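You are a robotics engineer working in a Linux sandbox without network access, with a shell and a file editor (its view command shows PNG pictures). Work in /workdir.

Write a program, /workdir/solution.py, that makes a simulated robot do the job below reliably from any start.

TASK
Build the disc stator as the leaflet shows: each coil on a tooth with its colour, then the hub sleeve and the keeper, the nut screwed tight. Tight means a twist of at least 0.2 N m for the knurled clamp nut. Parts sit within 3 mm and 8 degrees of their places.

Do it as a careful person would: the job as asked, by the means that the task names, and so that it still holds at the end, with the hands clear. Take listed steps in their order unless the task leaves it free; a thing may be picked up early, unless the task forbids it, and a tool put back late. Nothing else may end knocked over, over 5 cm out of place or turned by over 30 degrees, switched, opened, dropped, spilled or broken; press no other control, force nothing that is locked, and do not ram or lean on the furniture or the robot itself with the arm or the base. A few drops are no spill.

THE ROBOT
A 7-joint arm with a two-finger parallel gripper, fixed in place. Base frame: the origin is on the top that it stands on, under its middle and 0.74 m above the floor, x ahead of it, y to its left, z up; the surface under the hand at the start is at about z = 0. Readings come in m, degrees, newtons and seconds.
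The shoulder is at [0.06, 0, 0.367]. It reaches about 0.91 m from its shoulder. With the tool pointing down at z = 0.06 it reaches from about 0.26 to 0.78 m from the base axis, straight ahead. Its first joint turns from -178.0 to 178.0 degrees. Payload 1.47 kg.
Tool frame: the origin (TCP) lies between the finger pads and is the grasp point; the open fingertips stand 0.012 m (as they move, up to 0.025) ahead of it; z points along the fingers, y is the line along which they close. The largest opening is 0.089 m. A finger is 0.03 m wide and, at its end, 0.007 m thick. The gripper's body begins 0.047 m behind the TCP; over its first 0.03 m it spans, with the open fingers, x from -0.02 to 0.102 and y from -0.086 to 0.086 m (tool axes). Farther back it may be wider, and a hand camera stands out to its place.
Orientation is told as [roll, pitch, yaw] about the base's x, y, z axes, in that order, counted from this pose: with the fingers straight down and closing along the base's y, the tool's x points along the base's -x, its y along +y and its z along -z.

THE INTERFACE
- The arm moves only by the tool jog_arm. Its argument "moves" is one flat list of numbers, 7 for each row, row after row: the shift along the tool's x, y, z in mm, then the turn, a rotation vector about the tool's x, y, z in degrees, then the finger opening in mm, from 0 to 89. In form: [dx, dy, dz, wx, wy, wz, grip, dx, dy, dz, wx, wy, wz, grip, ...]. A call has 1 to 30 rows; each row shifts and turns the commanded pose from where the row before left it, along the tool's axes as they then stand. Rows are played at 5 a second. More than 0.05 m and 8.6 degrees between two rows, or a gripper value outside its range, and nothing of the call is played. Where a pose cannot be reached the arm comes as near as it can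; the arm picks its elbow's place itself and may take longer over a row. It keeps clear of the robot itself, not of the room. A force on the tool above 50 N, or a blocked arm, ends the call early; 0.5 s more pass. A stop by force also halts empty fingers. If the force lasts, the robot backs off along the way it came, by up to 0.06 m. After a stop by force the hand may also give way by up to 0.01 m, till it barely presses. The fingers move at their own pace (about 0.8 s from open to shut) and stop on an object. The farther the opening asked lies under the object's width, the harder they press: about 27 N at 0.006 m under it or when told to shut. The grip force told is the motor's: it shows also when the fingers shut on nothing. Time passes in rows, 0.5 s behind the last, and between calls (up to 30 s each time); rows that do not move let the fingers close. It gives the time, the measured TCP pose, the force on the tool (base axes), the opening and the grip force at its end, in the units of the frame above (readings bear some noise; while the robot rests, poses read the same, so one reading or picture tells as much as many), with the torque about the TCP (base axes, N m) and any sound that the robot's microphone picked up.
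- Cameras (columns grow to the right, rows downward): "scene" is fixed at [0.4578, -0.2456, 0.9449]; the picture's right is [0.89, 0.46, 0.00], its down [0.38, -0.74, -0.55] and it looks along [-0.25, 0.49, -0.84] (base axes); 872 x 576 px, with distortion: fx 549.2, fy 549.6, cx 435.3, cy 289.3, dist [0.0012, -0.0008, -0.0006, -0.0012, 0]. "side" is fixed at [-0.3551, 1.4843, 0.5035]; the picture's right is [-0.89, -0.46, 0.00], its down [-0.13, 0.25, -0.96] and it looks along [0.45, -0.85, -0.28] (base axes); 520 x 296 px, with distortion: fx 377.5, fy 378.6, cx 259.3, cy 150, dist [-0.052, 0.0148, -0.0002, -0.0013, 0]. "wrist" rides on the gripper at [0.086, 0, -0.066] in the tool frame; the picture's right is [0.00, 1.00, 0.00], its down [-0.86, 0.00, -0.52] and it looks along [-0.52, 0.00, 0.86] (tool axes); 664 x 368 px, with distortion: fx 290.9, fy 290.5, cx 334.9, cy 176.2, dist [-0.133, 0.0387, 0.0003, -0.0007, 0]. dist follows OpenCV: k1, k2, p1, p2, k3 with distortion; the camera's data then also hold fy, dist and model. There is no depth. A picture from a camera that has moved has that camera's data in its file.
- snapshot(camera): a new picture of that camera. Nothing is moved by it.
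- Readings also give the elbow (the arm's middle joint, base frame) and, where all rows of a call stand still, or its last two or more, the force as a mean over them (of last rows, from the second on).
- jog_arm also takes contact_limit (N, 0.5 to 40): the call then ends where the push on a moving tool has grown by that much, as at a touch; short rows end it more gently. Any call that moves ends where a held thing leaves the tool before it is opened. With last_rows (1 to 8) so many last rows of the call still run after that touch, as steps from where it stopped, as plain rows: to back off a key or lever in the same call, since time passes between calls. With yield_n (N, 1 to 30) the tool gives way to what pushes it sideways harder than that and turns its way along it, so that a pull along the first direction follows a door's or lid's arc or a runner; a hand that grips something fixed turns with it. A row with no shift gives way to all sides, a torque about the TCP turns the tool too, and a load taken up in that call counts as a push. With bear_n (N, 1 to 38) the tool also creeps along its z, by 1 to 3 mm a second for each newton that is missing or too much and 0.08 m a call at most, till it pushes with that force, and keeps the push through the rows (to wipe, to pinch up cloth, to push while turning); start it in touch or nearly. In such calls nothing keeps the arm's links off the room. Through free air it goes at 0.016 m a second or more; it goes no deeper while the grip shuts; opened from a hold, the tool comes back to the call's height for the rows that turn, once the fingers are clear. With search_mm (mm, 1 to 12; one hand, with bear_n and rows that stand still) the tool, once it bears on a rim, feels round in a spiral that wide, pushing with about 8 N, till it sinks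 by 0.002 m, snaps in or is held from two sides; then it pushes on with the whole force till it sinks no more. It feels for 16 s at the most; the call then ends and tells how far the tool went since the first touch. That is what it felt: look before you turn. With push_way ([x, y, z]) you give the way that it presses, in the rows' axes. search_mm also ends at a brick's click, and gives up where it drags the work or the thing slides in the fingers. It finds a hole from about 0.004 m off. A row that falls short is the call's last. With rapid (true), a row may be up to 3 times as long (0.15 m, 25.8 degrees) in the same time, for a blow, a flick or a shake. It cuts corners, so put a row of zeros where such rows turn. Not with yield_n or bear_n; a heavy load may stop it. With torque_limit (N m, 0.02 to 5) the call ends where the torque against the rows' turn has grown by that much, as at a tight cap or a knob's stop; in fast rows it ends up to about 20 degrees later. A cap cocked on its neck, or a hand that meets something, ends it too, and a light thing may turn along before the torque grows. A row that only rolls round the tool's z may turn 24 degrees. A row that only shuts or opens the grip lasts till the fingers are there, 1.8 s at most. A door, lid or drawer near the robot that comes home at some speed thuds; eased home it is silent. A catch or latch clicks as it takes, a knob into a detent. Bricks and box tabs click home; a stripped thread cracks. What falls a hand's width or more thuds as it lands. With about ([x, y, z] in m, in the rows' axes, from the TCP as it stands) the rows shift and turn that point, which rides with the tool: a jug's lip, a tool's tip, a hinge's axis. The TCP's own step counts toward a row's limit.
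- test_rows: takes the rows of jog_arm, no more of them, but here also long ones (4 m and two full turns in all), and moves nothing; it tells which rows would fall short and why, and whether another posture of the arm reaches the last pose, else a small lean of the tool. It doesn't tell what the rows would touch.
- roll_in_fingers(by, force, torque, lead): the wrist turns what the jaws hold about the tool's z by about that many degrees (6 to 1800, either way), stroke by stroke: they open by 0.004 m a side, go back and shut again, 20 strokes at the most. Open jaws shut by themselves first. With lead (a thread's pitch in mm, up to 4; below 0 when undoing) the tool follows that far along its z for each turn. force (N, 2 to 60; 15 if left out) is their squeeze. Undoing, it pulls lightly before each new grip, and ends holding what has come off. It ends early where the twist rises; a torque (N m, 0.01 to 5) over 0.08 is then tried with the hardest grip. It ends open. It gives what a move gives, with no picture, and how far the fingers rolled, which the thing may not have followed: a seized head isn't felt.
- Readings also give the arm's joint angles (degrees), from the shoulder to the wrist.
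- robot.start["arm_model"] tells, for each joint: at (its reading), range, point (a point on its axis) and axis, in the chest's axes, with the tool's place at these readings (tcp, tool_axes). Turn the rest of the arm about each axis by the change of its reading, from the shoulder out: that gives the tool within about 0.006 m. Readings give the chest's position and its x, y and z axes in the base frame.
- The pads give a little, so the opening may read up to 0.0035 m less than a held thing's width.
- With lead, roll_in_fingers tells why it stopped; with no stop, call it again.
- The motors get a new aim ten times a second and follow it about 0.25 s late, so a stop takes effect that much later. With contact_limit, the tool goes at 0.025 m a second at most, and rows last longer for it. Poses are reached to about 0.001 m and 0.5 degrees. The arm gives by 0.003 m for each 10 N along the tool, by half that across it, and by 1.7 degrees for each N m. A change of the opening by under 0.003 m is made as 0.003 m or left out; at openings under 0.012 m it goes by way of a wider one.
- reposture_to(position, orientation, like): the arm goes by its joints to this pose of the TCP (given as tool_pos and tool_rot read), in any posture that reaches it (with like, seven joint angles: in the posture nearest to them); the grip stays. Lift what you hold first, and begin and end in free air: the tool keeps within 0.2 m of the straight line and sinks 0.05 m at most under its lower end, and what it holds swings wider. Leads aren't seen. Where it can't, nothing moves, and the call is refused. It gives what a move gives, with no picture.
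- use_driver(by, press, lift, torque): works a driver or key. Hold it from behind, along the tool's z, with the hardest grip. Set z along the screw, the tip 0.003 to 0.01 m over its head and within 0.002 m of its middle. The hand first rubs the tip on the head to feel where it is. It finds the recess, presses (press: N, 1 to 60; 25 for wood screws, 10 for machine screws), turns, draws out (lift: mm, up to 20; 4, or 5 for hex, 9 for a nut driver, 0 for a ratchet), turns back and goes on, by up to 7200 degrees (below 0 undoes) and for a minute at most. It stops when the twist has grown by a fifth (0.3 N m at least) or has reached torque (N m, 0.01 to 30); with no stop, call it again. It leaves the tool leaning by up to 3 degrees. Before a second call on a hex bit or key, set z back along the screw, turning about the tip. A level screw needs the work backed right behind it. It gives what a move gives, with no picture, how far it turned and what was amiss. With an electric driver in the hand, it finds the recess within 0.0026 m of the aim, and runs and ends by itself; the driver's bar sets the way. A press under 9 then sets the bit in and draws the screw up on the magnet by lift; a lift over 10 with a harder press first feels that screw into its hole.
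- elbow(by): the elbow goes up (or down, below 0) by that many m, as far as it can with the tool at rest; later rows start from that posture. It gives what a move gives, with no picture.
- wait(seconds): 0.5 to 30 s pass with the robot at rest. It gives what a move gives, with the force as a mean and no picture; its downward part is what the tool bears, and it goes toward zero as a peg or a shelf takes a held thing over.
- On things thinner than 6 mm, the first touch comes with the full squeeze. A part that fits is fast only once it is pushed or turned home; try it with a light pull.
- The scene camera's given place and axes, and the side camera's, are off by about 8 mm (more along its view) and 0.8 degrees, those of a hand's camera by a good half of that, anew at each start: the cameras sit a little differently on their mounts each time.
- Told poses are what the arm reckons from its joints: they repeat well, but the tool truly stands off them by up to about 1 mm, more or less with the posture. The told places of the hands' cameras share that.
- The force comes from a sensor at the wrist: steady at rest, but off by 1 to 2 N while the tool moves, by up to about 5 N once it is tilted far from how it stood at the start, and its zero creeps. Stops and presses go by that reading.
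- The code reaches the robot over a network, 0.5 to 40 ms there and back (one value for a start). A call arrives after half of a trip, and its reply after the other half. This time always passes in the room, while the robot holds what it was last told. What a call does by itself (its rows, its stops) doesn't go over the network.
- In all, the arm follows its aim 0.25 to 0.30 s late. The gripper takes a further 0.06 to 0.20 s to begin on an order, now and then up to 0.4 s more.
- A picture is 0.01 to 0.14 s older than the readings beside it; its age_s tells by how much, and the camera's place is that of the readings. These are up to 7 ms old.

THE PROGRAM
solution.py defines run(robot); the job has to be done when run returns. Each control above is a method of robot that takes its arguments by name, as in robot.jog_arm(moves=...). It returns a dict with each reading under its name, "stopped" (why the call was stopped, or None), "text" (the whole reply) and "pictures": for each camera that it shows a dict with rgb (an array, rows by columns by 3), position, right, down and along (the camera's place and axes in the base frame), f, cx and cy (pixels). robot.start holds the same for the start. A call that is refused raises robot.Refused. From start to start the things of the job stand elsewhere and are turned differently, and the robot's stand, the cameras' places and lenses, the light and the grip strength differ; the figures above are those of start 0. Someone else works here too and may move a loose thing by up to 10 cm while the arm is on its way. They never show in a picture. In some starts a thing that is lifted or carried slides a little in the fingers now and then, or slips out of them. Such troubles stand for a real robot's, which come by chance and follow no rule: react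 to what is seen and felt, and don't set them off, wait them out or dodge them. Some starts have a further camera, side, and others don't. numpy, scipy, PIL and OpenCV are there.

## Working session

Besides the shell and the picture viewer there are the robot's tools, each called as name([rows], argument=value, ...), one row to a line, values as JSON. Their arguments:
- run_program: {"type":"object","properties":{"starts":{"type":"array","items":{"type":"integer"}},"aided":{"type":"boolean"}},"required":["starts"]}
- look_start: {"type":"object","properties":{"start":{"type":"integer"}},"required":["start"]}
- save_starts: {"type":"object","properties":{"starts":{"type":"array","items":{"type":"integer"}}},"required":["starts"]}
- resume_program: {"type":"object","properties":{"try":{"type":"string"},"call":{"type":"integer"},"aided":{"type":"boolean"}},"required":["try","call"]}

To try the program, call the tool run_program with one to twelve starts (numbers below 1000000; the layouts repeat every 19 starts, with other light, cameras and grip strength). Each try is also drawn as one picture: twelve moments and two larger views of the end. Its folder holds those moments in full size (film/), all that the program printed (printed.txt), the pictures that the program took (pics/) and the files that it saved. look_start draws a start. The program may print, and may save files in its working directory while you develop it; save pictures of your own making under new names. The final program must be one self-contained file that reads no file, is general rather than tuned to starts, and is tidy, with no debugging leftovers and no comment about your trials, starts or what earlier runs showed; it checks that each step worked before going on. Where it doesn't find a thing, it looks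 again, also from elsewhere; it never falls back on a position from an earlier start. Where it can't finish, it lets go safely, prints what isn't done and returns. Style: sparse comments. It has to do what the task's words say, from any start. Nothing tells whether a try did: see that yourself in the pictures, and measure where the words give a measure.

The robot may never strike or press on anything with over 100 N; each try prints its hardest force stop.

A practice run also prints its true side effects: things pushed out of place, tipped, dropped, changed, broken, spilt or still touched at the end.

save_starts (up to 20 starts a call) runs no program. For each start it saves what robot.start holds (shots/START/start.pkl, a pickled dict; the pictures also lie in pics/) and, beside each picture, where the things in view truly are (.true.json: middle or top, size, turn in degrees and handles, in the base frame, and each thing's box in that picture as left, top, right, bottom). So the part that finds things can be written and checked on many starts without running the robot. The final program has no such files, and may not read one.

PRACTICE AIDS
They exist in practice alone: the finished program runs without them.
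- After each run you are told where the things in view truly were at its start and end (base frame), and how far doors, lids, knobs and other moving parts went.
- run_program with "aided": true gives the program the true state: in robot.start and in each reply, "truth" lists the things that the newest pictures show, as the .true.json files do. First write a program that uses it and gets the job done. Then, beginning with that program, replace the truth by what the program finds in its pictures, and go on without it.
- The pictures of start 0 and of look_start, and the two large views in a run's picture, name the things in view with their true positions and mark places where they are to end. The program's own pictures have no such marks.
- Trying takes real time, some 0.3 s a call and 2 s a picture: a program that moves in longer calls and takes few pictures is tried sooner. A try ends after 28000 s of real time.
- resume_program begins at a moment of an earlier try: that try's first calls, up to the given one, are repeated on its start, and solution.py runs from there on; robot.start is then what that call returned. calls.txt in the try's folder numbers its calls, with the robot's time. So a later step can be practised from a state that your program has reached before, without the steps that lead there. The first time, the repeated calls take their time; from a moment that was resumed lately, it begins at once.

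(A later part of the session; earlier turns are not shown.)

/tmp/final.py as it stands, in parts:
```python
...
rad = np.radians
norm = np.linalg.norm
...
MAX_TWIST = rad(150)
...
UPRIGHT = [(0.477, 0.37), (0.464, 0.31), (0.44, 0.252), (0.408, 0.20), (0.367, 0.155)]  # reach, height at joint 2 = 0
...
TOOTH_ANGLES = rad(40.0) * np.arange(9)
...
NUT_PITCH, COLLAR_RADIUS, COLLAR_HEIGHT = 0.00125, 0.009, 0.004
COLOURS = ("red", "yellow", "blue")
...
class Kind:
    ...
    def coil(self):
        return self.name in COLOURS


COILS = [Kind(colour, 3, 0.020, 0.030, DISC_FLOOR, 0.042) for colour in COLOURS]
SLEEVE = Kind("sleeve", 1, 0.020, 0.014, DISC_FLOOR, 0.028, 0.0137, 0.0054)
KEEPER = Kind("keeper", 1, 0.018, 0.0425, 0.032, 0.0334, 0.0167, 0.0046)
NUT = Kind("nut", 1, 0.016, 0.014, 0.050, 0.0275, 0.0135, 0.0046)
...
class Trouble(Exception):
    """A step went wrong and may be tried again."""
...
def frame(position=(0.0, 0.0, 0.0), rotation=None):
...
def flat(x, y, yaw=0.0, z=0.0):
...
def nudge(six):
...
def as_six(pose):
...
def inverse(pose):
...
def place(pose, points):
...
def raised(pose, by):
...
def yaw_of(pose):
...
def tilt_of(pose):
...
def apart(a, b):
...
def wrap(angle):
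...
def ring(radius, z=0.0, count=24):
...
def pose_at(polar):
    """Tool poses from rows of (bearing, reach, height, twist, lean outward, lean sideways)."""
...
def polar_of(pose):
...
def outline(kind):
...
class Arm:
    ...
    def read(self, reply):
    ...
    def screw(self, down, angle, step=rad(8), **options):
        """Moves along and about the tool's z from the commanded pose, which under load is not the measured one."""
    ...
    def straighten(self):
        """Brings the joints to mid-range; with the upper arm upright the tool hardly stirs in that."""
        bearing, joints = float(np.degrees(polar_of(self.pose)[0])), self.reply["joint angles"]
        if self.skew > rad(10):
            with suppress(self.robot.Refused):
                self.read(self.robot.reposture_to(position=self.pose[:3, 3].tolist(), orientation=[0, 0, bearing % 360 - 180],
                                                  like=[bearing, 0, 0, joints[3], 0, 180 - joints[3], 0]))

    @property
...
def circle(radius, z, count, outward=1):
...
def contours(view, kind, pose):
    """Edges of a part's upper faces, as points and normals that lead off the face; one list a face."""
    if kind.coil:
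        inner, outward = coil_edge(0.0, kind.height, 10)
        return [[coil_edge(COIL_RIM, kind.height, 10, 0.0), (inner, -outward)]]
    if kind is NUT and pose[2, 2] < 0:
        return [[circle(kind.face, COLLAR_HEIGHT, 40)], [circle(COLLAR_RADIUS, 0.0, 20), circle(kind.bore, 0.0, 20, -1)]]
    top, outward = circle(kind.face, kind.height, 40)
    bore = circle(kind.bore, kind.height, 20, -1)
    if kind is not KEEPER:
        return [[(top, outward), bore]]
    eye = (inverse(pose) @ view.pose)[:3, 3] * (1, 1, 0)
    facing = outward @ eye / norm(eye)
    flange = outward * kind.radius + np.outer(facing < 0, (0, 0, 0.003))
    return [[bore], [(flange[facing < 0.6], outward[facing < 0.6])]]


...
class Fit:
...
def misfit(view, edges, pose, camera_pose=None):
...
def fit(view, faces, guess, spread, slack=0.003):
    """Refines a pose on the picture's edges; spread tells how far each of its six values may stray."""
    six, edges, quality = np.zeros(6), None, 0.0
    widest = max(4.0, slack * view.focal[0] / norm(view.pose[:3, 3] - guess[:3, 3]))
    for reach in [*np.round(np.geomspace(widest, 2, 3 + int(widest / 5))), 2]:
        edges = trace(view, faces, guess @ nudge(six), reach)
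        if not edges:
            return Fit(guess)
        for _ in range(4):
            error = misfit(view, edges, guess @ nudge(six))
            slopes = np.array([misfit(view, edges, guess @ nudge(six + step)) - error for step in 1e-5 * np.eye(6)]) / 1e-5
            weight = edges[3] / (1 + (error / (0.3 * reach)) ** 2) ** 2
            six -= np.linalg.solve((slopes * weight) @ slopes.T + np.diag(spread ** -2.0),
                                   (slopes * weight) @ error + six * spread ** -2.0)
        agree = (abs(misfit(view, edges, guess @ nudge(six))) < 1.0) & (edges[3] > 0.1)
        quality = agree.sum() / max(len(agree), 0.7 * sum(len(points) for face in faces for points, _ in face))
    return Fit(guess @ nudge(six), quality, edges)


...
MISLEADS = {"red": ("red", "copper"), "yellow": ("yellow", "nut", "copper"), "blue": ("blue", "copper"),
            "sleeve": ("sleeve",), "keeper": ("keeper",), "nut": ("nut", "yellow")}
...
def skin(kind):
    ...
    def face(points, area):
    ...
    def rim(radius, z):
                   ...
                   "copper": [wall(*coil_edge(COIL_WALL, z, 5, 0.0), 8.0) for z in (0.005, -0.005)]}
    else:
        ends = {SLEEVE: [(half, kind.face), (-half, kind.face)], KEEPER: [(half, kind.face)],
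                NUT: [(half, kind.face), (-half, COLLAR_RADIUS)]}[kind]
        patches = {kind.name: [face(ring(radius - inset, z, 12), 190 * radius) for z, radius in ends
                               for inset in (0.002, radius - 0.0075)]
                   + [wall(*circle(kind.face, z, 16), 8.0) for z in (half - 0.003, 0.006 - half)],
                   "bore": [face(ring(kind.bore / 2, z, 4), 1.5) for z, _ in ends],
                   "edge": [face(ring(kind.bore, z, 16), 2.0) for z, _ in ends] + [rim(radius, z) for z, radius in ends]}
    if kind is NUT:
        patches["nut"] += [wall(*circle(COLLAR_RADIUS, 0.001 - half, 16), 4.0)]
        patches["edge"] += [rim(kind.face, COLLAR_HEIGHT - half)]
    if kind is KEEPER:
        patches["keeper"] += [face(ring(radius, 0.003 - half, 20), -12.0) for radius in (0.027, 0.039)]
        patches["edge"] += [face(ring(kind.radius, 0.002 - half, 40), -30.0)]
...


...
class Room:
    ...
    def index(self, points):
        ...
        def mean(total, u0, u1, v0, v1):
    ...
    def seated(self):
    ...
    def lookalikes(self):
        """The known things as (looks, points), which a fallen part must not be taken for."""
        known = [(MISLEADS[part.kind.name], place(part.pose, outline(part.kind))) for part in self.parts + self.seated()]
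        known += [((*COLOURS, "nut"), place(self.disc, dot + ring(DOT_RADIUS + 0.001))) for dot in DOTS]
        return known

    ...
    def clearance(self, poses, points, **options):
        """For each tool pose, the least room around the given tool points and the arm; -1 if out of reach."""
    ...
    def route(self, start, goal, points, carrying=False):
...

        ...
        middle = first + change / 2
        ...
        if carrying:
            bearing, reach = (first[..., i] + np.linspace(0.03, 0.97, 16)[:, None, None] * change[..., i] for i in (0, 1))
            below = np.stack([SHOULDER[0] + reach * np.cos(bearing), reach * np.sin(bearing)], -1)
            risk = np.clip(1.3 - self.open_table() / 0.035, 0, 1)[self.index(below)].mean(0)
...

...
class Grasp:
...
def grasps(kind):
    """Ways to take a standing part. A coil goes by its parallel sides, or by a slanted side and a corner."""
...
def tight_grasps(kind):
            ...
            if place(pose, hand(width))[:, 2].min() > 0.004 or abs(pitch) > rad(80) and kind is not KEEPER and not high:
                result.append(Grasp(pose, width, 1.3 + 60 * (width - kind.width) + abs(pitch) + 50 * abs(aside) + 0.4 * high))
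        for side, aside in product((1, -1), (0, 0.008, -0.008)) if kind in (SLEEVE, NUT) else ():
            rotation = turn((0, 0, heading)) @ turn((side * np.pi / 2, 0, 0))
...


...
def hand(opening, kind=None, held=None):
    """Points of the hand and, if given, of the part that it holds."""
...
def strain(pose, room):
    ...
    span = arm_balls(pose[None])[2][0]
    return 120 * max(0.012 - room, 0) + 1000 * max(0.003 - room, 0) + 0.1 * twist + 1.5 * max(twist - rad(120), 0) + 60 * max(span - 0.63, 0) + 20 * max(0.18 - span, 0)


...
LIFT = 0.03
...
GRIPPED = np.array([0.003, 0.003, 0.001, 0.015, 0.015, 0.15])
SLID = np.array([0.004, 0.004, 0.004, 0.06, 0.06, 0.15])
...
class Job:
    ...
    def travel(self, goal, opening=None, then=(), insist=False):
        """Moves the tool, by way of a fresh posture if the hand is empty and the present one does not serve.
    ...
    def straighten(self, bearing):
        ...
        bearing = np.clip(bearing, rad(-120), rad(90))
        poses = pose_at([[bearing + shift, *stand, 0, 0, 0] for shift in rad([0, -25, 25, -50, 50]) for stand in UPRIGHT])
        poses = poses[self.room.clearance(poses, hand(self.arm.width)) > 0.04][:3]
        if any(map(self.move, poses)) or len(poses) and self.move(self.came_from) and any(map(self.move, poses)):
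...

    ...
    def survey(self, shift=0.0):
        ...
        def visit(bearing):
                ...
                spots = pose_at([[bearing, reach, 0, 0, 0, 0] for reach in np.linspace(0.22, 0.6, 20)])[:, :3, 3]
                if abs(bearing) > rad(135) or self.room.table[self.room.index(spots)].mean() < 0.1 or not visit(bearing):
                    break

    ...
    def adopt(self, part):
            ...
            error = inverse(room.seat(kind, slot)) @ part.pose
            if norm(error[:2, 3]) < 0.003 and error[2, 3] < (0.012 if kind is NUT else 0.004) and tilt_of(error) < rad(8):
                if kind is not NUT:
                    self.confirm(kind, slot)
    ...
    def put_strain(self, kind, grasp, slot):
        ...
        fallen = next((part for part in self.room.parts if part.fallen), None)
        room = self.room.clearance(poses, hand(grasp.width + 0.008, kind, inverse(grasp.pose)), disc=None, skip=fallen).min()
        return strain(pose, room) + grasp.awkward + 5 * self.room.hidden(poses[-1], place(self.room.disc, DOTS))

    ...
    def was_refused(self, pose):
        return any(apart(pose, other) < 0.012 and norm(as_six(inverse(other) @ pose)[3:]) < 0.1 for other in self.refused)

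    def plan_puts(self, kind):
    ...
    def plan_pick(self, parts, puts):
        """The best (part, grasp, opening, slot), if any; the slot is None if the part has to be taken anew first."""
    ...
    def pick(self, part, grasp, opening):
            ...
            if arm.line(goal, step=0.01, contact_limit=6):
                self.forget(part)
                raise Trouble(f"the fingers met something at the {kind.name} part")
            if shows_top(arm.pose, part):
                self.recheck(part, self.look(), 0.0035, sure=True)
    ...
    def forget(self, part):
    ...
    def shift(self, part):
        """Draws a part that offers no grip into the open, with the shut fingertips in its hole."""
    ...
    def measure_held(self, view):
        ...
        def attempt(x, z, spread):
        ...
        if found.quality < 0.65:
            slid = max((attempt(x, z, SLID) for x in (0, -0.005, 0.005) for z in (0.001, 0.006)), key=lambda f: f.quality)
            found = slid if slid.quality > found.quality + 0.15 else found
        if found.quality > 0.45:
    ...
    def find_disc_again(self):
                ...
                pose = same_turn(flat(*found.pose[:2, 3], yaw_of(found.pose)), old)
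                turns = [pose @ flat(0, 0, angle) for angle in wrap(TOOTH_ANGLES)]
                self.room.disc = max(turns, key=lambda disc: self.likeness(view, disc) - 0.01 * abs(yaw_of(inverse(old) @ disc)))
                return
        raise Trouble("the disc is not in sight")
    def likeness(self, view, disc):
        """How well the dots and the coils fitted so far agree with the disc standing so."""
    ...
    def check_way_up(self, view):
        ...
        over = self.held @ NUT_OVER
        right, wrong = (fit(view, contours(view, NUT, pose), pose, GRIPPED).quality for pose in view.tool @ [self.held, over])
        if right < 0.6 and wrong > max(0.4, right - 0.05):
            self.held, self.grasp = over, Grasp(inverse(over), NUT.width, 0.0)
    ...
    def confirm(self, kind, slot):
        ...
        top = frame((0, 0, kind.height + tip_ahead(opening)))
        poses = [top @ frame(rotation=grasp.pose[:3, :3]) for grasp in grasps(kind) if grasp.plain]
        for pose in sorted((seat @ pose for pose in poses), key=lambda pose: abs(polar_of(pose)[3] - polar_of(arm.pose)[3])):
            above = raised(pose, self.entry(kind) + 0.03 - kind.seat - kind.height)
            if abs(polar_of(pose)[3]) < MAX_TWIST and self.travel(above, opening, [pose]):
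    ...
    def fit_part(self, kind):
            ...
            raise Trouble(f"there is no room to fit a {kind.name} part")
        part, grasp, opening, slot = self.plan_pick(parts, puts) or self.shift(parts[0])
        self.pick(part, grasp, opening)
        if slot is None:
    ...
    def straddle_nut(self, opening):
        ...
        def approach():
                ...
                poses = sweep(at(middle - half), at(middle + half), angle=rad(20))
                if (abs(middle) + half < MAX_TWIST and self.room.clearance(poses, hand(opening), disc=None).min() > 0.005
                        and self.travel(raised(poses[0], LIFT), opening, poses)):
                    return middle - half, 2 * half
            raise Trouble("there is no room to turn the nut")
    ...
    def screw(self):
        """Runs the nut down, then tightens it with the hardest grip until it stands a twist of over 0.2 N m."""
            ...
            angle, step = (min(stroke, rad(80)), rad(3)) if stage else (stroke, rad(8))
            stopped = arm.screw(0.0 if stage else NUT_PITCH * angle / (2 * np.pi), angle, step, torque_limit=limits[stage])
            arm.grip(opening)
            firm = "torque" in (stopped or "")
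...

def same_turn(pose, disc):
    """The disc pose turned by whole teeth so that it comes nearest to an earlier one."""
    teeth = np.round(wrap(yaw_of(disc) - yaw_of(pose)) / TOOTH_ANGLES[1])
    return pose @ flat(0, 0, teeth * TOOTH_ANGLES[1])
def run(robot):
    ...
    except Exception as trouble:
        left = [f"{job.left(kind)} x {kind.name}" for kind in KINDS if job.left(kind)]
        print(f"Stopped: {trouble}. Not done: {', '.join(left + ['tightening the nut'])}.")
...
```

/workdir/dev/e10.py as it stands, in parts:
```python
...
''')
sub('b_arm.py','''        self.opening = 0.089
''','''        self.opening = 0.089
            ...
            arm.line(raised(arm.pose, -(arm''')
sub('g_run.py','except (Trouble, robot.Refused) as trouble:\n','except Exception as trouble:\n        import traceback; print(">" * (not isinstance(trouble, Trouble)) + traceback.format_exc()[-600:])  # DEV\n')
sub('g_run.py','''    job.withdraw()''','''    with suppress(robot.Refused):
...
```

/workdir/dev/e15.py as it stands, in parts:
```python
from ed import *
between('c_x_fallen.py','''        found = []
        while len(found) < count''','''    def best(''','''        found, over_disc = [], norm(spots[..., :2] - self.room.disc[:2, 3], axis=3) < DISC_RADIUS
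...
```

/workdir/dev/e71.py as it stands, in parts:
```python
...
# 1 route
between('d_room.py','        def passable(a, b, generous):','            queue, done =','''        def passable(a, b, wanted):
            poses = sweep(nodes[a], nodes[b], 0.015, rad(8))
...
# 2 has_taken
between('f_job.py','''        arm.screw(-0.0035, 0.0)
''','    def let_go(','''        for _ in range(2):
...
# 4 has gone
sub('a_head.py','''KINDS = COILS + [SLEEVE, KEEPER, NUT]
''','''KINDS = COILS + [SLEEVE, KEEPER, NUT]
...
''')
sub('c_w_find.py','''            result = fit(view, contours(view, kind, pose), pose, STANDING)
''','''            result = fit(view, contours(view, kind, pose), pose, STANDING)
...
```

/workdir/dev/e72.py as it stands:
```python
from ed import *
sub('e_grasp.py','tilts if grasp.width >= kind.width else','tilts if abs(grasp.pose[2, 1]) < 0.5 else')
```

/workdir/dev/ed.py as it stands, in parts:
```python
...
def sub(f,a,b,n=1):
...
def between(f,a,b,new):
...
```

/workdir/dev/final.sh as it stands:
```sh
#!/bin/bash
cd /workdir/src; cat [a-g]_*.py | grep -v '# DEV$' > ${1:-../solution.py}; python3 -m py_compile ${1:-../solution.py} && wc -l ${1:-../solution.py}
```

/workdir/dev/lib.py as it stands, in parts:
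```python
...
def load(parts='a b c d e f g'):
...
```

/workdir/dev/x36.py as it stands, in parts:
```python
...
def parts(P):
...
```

```bash
cd /workdir/dev; cp -r ../src src_029; cat > e73.py <<'EOF'
from ed import *
import re
sub('a_head.py','''        return self.name in COLOURS
''','''        return self.name in COLOURS

    def __str__(self):
        return self.name + " coil" * self.coil
''')
for f in ('f_job.py',):
    s=open(f).read(); s=re.sub(r'\{((?:part\.)?kind)\.name\} part',r'{\1}',s); open(f,'w').write(s)
sub('g_run.py','x {kind.name}"','x {kind}"')
sub('b_arm.py','''                self.read(self.robot.reposture_to(position=self.pose[:3, 3].tolist(), orientation=[0, 0, bearing % 360 - 180],
''','''                self.read(self.robot.reposture_to(position=self.pose[:3, 3].tolist(),
                                                  orientation=[0, 0, bearing % 360 - 180],
''')
sub('c_w_find.py','''        return [[circle(kind.face, COLLAR_HEIGHT, 40)], [circle(COLLAR_RADIUS, 0.0, 20), circle(kind.bore, 0.0, 20, -1)]]
''','''        collar = [circle(COLLAR_RADIUS, 0.0, 20), circle(kind.bore, 0.0, 20, -1)]
        return [[circle(kind.face, COLLAR_HEIGHT, 40)], collar]
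''')
sub('c_w_find.py','''            slopes = np.array([misfit(view, edges, guess @ nudge(six + step)) - error for step in 1e-5 * np.eye(6)]) / 1e-5
''','''            slopes = ([misfit(view, edges, guess @ nudge(six + step)) for step in 1e-5 * np.eye(6)] - error) / 1e-5
''')
sub('c_x_fallen.py','''                   "edge": [face(ring(kind.bore, z, 16), 2.0) for z, _ in ends] + [rim(radius, z) for z, radius in ends]}
''','''                   "edge": [face(ring(kind.bore, z, 16), 2.0) for z, _ in ends]
                   + [rim(radius, z) for z, radius in ends]}
''')
sub('d_room.py','''        known = [(MISLEADS[part.kind.name], place(part.pose, outline(part.kind))) for part in self.parts + self.seated()]
''','''        parts = self.parts + self.seated()
        known = [(MISLEADS[part.kind.name], place(part.pose, outline(part.kind))) for part in parts]
''')
sub('d_room.py','''            bearing, reach = (first[..., i] + np.linspace(0.03, 0.97, 16)[:, None, None] * change[..., i] for i in (0, 1))
''','''            shares = np.linspace(0.03, 0.97, 16)[:, None, None]
            bearing, reach = (first[..., i] + shares * change[..., i] for i in (0, 1))
''')
sub('e_grasp.py','''                result.append(Grasp(pose, width, 1.3 + 60 * (width - kind.width) + abs(pitch) + 50 * abs(aside) + 0.4 * high))
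''','''                awkward = 1.3 + 60 * (width - kind.width) + abs(pitch) + 50 * abs(aside) + 0.4 * high
                result.append(Grasp(pose, width, awkward))
''')
between('e_grasp.py','    return 120 * max(0.012 - room, 0)',None,'''    cramped = 120 * max(0.012 - room, 0) + 1000 * max(0.003 - room, 0)
    twisted = 0.1 * twist + 1.5 * max(twist - rad(120), 0)
    stretched = 60 * max(span - 0.63, 0) + 20 * max(0.18 - span, 0)
    return cramped + twisted + stretched
''')
F='f_job.py'
sub(F,'''        poses = pose_at([[bearing + shift, *stand, 0, 0, 0] for shift in rad([0, -25, 25, -50, 50]) for stand in UPRIGHT])
''','''        shifts = rad([0, -25, 25, -50, 50])
        poses = pose_at([[bearing + shift, *stand, 0, 0, 0] for shift in shifts for stand in UPRIGHT])
''')
sub(F,'''                if abs(bearing) > rad(135) or self.room.table[self.room.index(spots)].mean() < 0.1 or not visit(bearing):
''','''                table = self.room.table[self.room.index(spots)].mean()
                if abs(bearing) > rad(135) or table < 0.1 or not visit(bearing):
''')
sub(F,'''            if norm(error[:2, 3]) < 0.003 and error[2, 3] < (0.012 if kind is NUT else 0.004) and tilt_of(error) < rad(8):
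''','''            low = error[2, 3] < (0.012 if kind is NUT else 0.004)
            if low and norm(error[:2, 3]) < 0.003 and tilt_of(error) < rad(8):
''')
sub(F,'''        room = self.room.clearance(poses, hand(grasp.width + 0.008, kind, inverse(grasp.pose)), disc=None, skip=fallen).min()
''','''        points = hand(grasp.width + 0.008, kind, inverse(grasp.pose))
        room = self.room.clearance(poses, points, disc=None, skip=fallen).min()
''')
sub(F,'''        return any(apart(pose, other) < 0.012 and norm(as_six(inverse(other) @ pose)[3:]) < 0.1 for other in self.refused)
''','''        near = (other for other in self.refused if apart(pose, other) < 0.012)
        return any(norm(as_six(inverse(other) @ pose)[3:]) < 0.1 for other in near)
''')
sub(F,'''            slid = max((attempt(x, z, SLID) for x in (0, -0.005, 0.005) for z in (0.001, 0.006)), key=lambda f: f.quality)
''','''            fits = [attempt(x, z, SLID) for x in (0, -0.005, 0.005) for z in (0.001, 0.006)]
            slid = max(fits, key=lambda result: result.quality)
''')
sub(F,'''                turns = [pose @ flat(0, 0, angle) for angle in wrap(TOOTH_ANGLES)]
                self.room.disc = max(turns, key=lambda disc: self.likeness(view, disc) - 0.01 * abs(yaw_of(inverse(old) @ disc)))
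''','''                turns = [pose @ flat(0, 0, angle) for angle in sorted(wrap(TOOTH_ANGLES), key=abs)]
                self.room.disc = max(turns, key=lambda disc: self.likeness(view, disc))
''')
sub(F,'''        right, wrong = (fit(view, contours(view, NUT, pose), pose, GRIPPED).quality for pose in view.tool @ [self.held, over])
''','''        poses = view.tool @ [self.held, over]
        right, wrong = (fit(view, contours(view, NUT, pose), pose, GRIPPED).quality for pose in poses)
''')
sub(F,'''        poses = [top @ frame(rotation=grasp.pose[:3, :3]) for grasp in grasps(kind) if grasp.plain]
        for pose in sorted((seat @ pose for pose in poses), key=lambda pose: abs(polar_of(pose)[3] - polar_of(arm.pose)[3])):
''','''        poses = [seat @ top @ frame(rotation=grasp.pose[:3, :3]) for grasp in grasps(kind) if grasp.plain]
        for pose in sorted(poses, key=lambda pose: abs(polar_of(pose)[3] - polar_of(arm.pose)[3])):
''')
sub(F,'''                if (abs(middle) + half < MAX_TWIST and self.room.clearance(poses, hand(opening), disc=None).min() > 0.005
                        and self.travel(raised(poses[0], LIFT), opening, poses)):
''','''                free = self.room.clearance(poses, hand(opening), disc=None).min() > 0.005
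                if free and abs(middle) + half < MAX_TWIST and self.travel(raised(poses[0], LIFT), opening, poses):
''')
sub(F,'''            stopped = arm.screw(0.0 if stage else NUT_PITCH * angle / (2 * np.pi), angle, step, torque_limit=limits[stage])
''','''            lead = 0.0 if stage else NUT_PITCH * angle / (2 * np.pi)
            stopped = arm.screw(lead, angle, step, torque_limit=limits[stage])
''')
sub(F,'''        part, grasp, opening, slot = self.plan_pick(parts, puts) or self.shift(parts[0])
''','''        choice = self.plan_pick(parts, puts)
        if not choice:
            self.shift(parts[0])
            raise Trouble(f"the {kind} offers no grip")
        part, grasp, opening, slot = choice
''')
sub(F,'''                    self.forget(part)
                    raise Trouble(f"the {kind} offers no grip")
''','''                    self.forget(part)
                    return
''')
s=open(F).read(); i=s.index('\n\ndef same_turn'); st=s[i:]; open(F,'w').write(s[:i])
open('c_w_find.py','a').write(st)
EOF
PYTHONPATH=. python3 e73.py; ./final.sh /tmp/final.py; python3 lint.py /tmp/final.py; grep -n "Trouble(\|Lost(" /tmp/final.py | cut -c1-140; grep -n "#" /tmp/final.py | cut -c1-150; tail -40 /tmp/final.py
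```

```text
1956 /tmp/final.py
unused def run
79:class Trouble(Exception):
83:class Lost(Trouble):
1260:                raise Trouble(f"the arm stopped on its way ({stopped})")
1268:            raise Trouble(f"the {kind} slipped out of the fingers")
1328:            raise Trouble("the disc is not in sight")
1353:            raise Trouble("the teeth's colours are unclear")
1420:            raise Lost(f"a {kind} is nowhere to be seen")
1557:            raise Trouble(f"the arm cannot get at the {kind} that way")
1565:                raise Trouble(f"the fingers met something at the {kind}")
1575:                raise Trouble(f"the fingers did not close properly on the {kind}")
1596:                        raise Trouble(f"the {part.kind} is not where it was")
1601:            raise Trouble(f"the {part.kind} has gone")
1637:        raise Trouble(f"there is no room to take the {kind}")
1673:        raise Trouble("the disc is not in sight")
1695:                raise Trouble("the arm cannot get to the disc that way")
1710:        raise Trouble(f"the {kind} does not go on")
1726:            raise Trouble("the nut is upside down")
1775:                raise Trouble(f"the {kind} is not on its seat")
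1810:        raise Trouble("there is no free spot on the table")
1820:            raise Trouble(f"there is no room to fit a {kind}")
1824:            raise Trouble(f"the {kind} offers no grip")
1849:            raise Trouble("there is no room to turn the nut")
1860:            raise Trouble("the fingers met something at the nut")
1875:                raise Trouble("the nut is not between the fingers")
1885:        raise Trouble("the nut is not tight")
1922:        raise Trouble(f"no grip on the {kind} serves to fit it")
18:# The robot
23:           (-0.10, 0.17, 0.027, 2.0), (-0.10, 0.17, 0.043, 0.115)]  # x, y, radius, top
26:UPRIGHT = [(0.477, 0.37), (0.464, 0.31), (0.44, 0.252), (0.408, 0.20), (0.367, 0.155)]  # reach, height at joint 2 = 0
28:# The things; each one's frame lies in the middle of its underside
87:# ---------------------------------------------------------------- frames
183:# ---------------------------------------------------------------- shapes
301:# ---------------------------------------------------------------- the arm
388:# ---------------------------------------------------------------- pictures
497:# ---------------------------------------------------------------- finding and measuring things
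693:# ---------------------------------------------------------------- parts that have fallen anyhow
782:                if look in ("sleeve", "nut"):  # metal hides its colour where it mirrors what is below
826:# ---------------------------------------------------------------- the room
888:            score *= (SHOULDER[:2] - world) @ (np.cos(yaw), np.sin(yaw)) < 0.1  # it does not turn its back on the robot
1058:# ---------------------------------------------------------------- grasps
1062:    pose: np.ndarray  # the tool in the part's frame
1167:# ---------------------------------------------------------------- the job
1192:    # ------------------------------------------------------------ moving and looking
1294:    # ------------------------------------------------------------ getting to know the table
1479:    # ------------------------------------------------------------ planning
1548:    # ------------------------------------------------------------ handling
1887:    # ------------------------------------------------------------ the whole
                self.search(kind)
            if self.left(kind) == count:
                self.fit_part(kind)
            if self.left(kind) < count:
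                return
        raise Trouble(f"no grip on the {kind} serves to fit it")

    def build(self):
        self.prepare()
        for kind in KINDS:
            for _ in range(kind.count):
                self.persist(lambda: self.add(kind), self.recover, 10)
        self.persist(self.screw, self.recover, 3)

    def withdraw(self):
        """Sets down what is still held and takes the hand clear."""
        arm = self.arm
        with suppress(Exception):
            self.recover()
        if self.kind is not None:
            arm.line(raised(arm.pose, -(arm.pose @ self.held)[2, 3]), step=0.004, contact_limit=4)
            self.let_go(0.008, LIFT)
        for rise in (0.12, 0.08, 0.04):
            poses = [raised(arm.pose, rise * share) for share in (0.5, 1.0)]
            if self.room.clearance(poses, hand(arm.width), disc=None).min() > 0.003:
                arm.line(poses[-1])
                break


def run(robot):
    job = Job(robot)
    try:
        job.build()
    except Exception as trouble:
        left = [f"{job.left(kind)} x {kind}" for kind in KINDS if job.left(kind)]
        print(f"Stopped: {trouble}. Not done: {', '.join(left + ['tightening the nut'])}.")
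    else:
        print("The stator is built and the nut is tight.")
    with suppress(robot.Refused):
        job.withdraw()
```

```bash
cd /workdir; ls shots | wc -l; ls shots/0 shots/0/pics; python3 - <<'EOF'
import json,glob,cv2,numpy as np
from PIL import Image
tiles=[]
for s in range(19):
    best=None
    for j in glob.glob(f'shots/{s}/pics/*.true.json'):
        d=json.load(open(j)); items=d if isinstance(d,list) else d.get('things',d.get('truth',[]))
        for t in items:
            if 'leaflet' in t['name']:
                b=t.get('box') 
                a=(b[2]-b[0])*(b[3]-b[1])
                if best is None or a>best[0]: best=(a,j,b)
    if best:
        im=cv2.imread(best[1].replace('.true.json','.png')); b=[int(max(0,x)) for x in best[2]]
        c=im[b[1]:b[3],b[0]:b[2]]
        tiles.append((best[0],s,cv2.resize(c,(480,380),interpolation=cv2.INTER_CUBIC)))
tiles=[t[2] for t in sorted(tiles,key=lambda t:-t[0])[:6]]
cv2.imwrite('v/a.png',np.vstack([np.hstack(tiles[:3]),np.hstack(tiles[3:6])]))
EOF
```

```text
38
shots/0:
pics
start.pkl

shots/0/pics:
000_scene.json
000_scene.png
000_scene.true.json
000_side.json
000_side.png
000_side.true.json
000_wrist.json
000_wrist.png
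000_wrist.true.json
```

View /workdir/v/a.png

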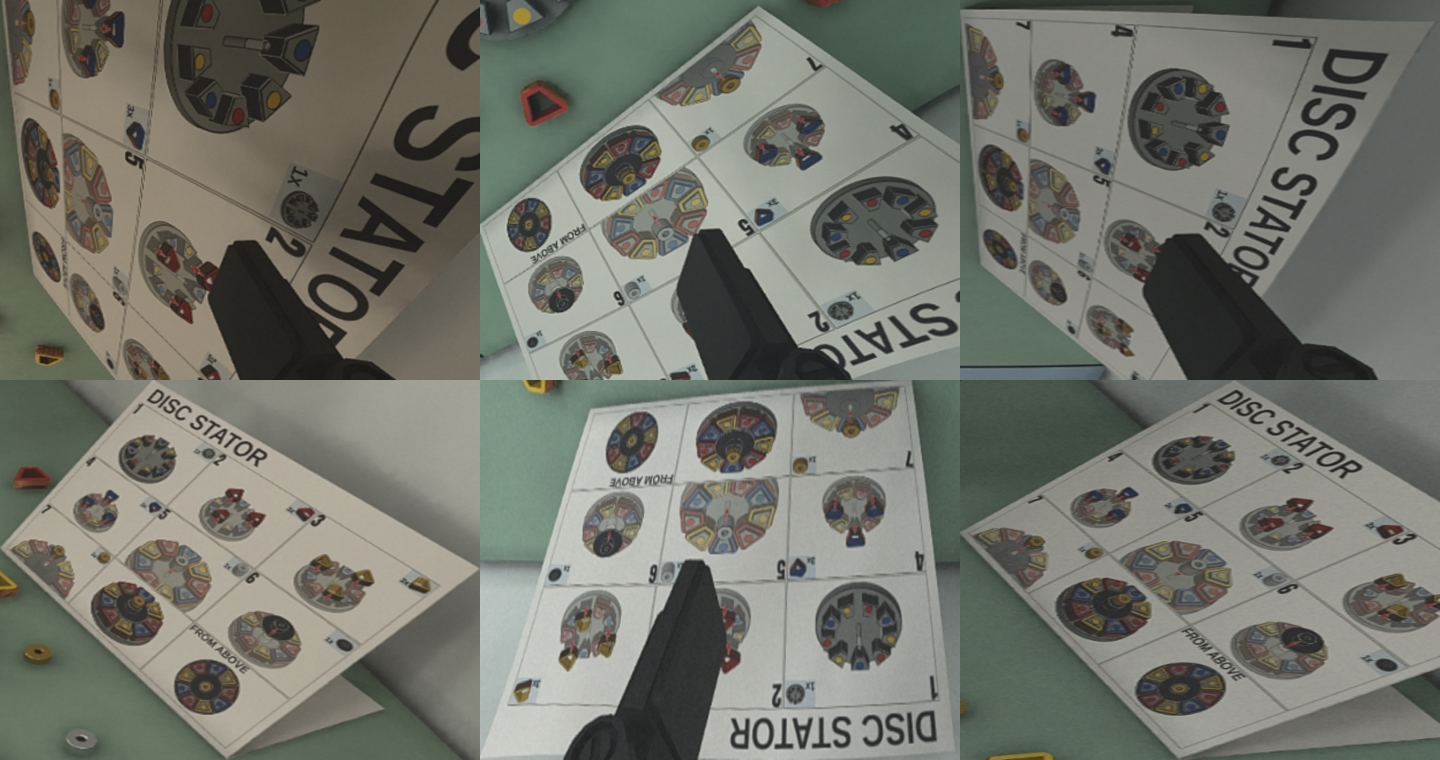

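```bash
cd /workdir/dev; ./final.sh; cp -r ../src src_030; cp ../solution.py final_030.py
```

```text
1956 ../solution.py
```

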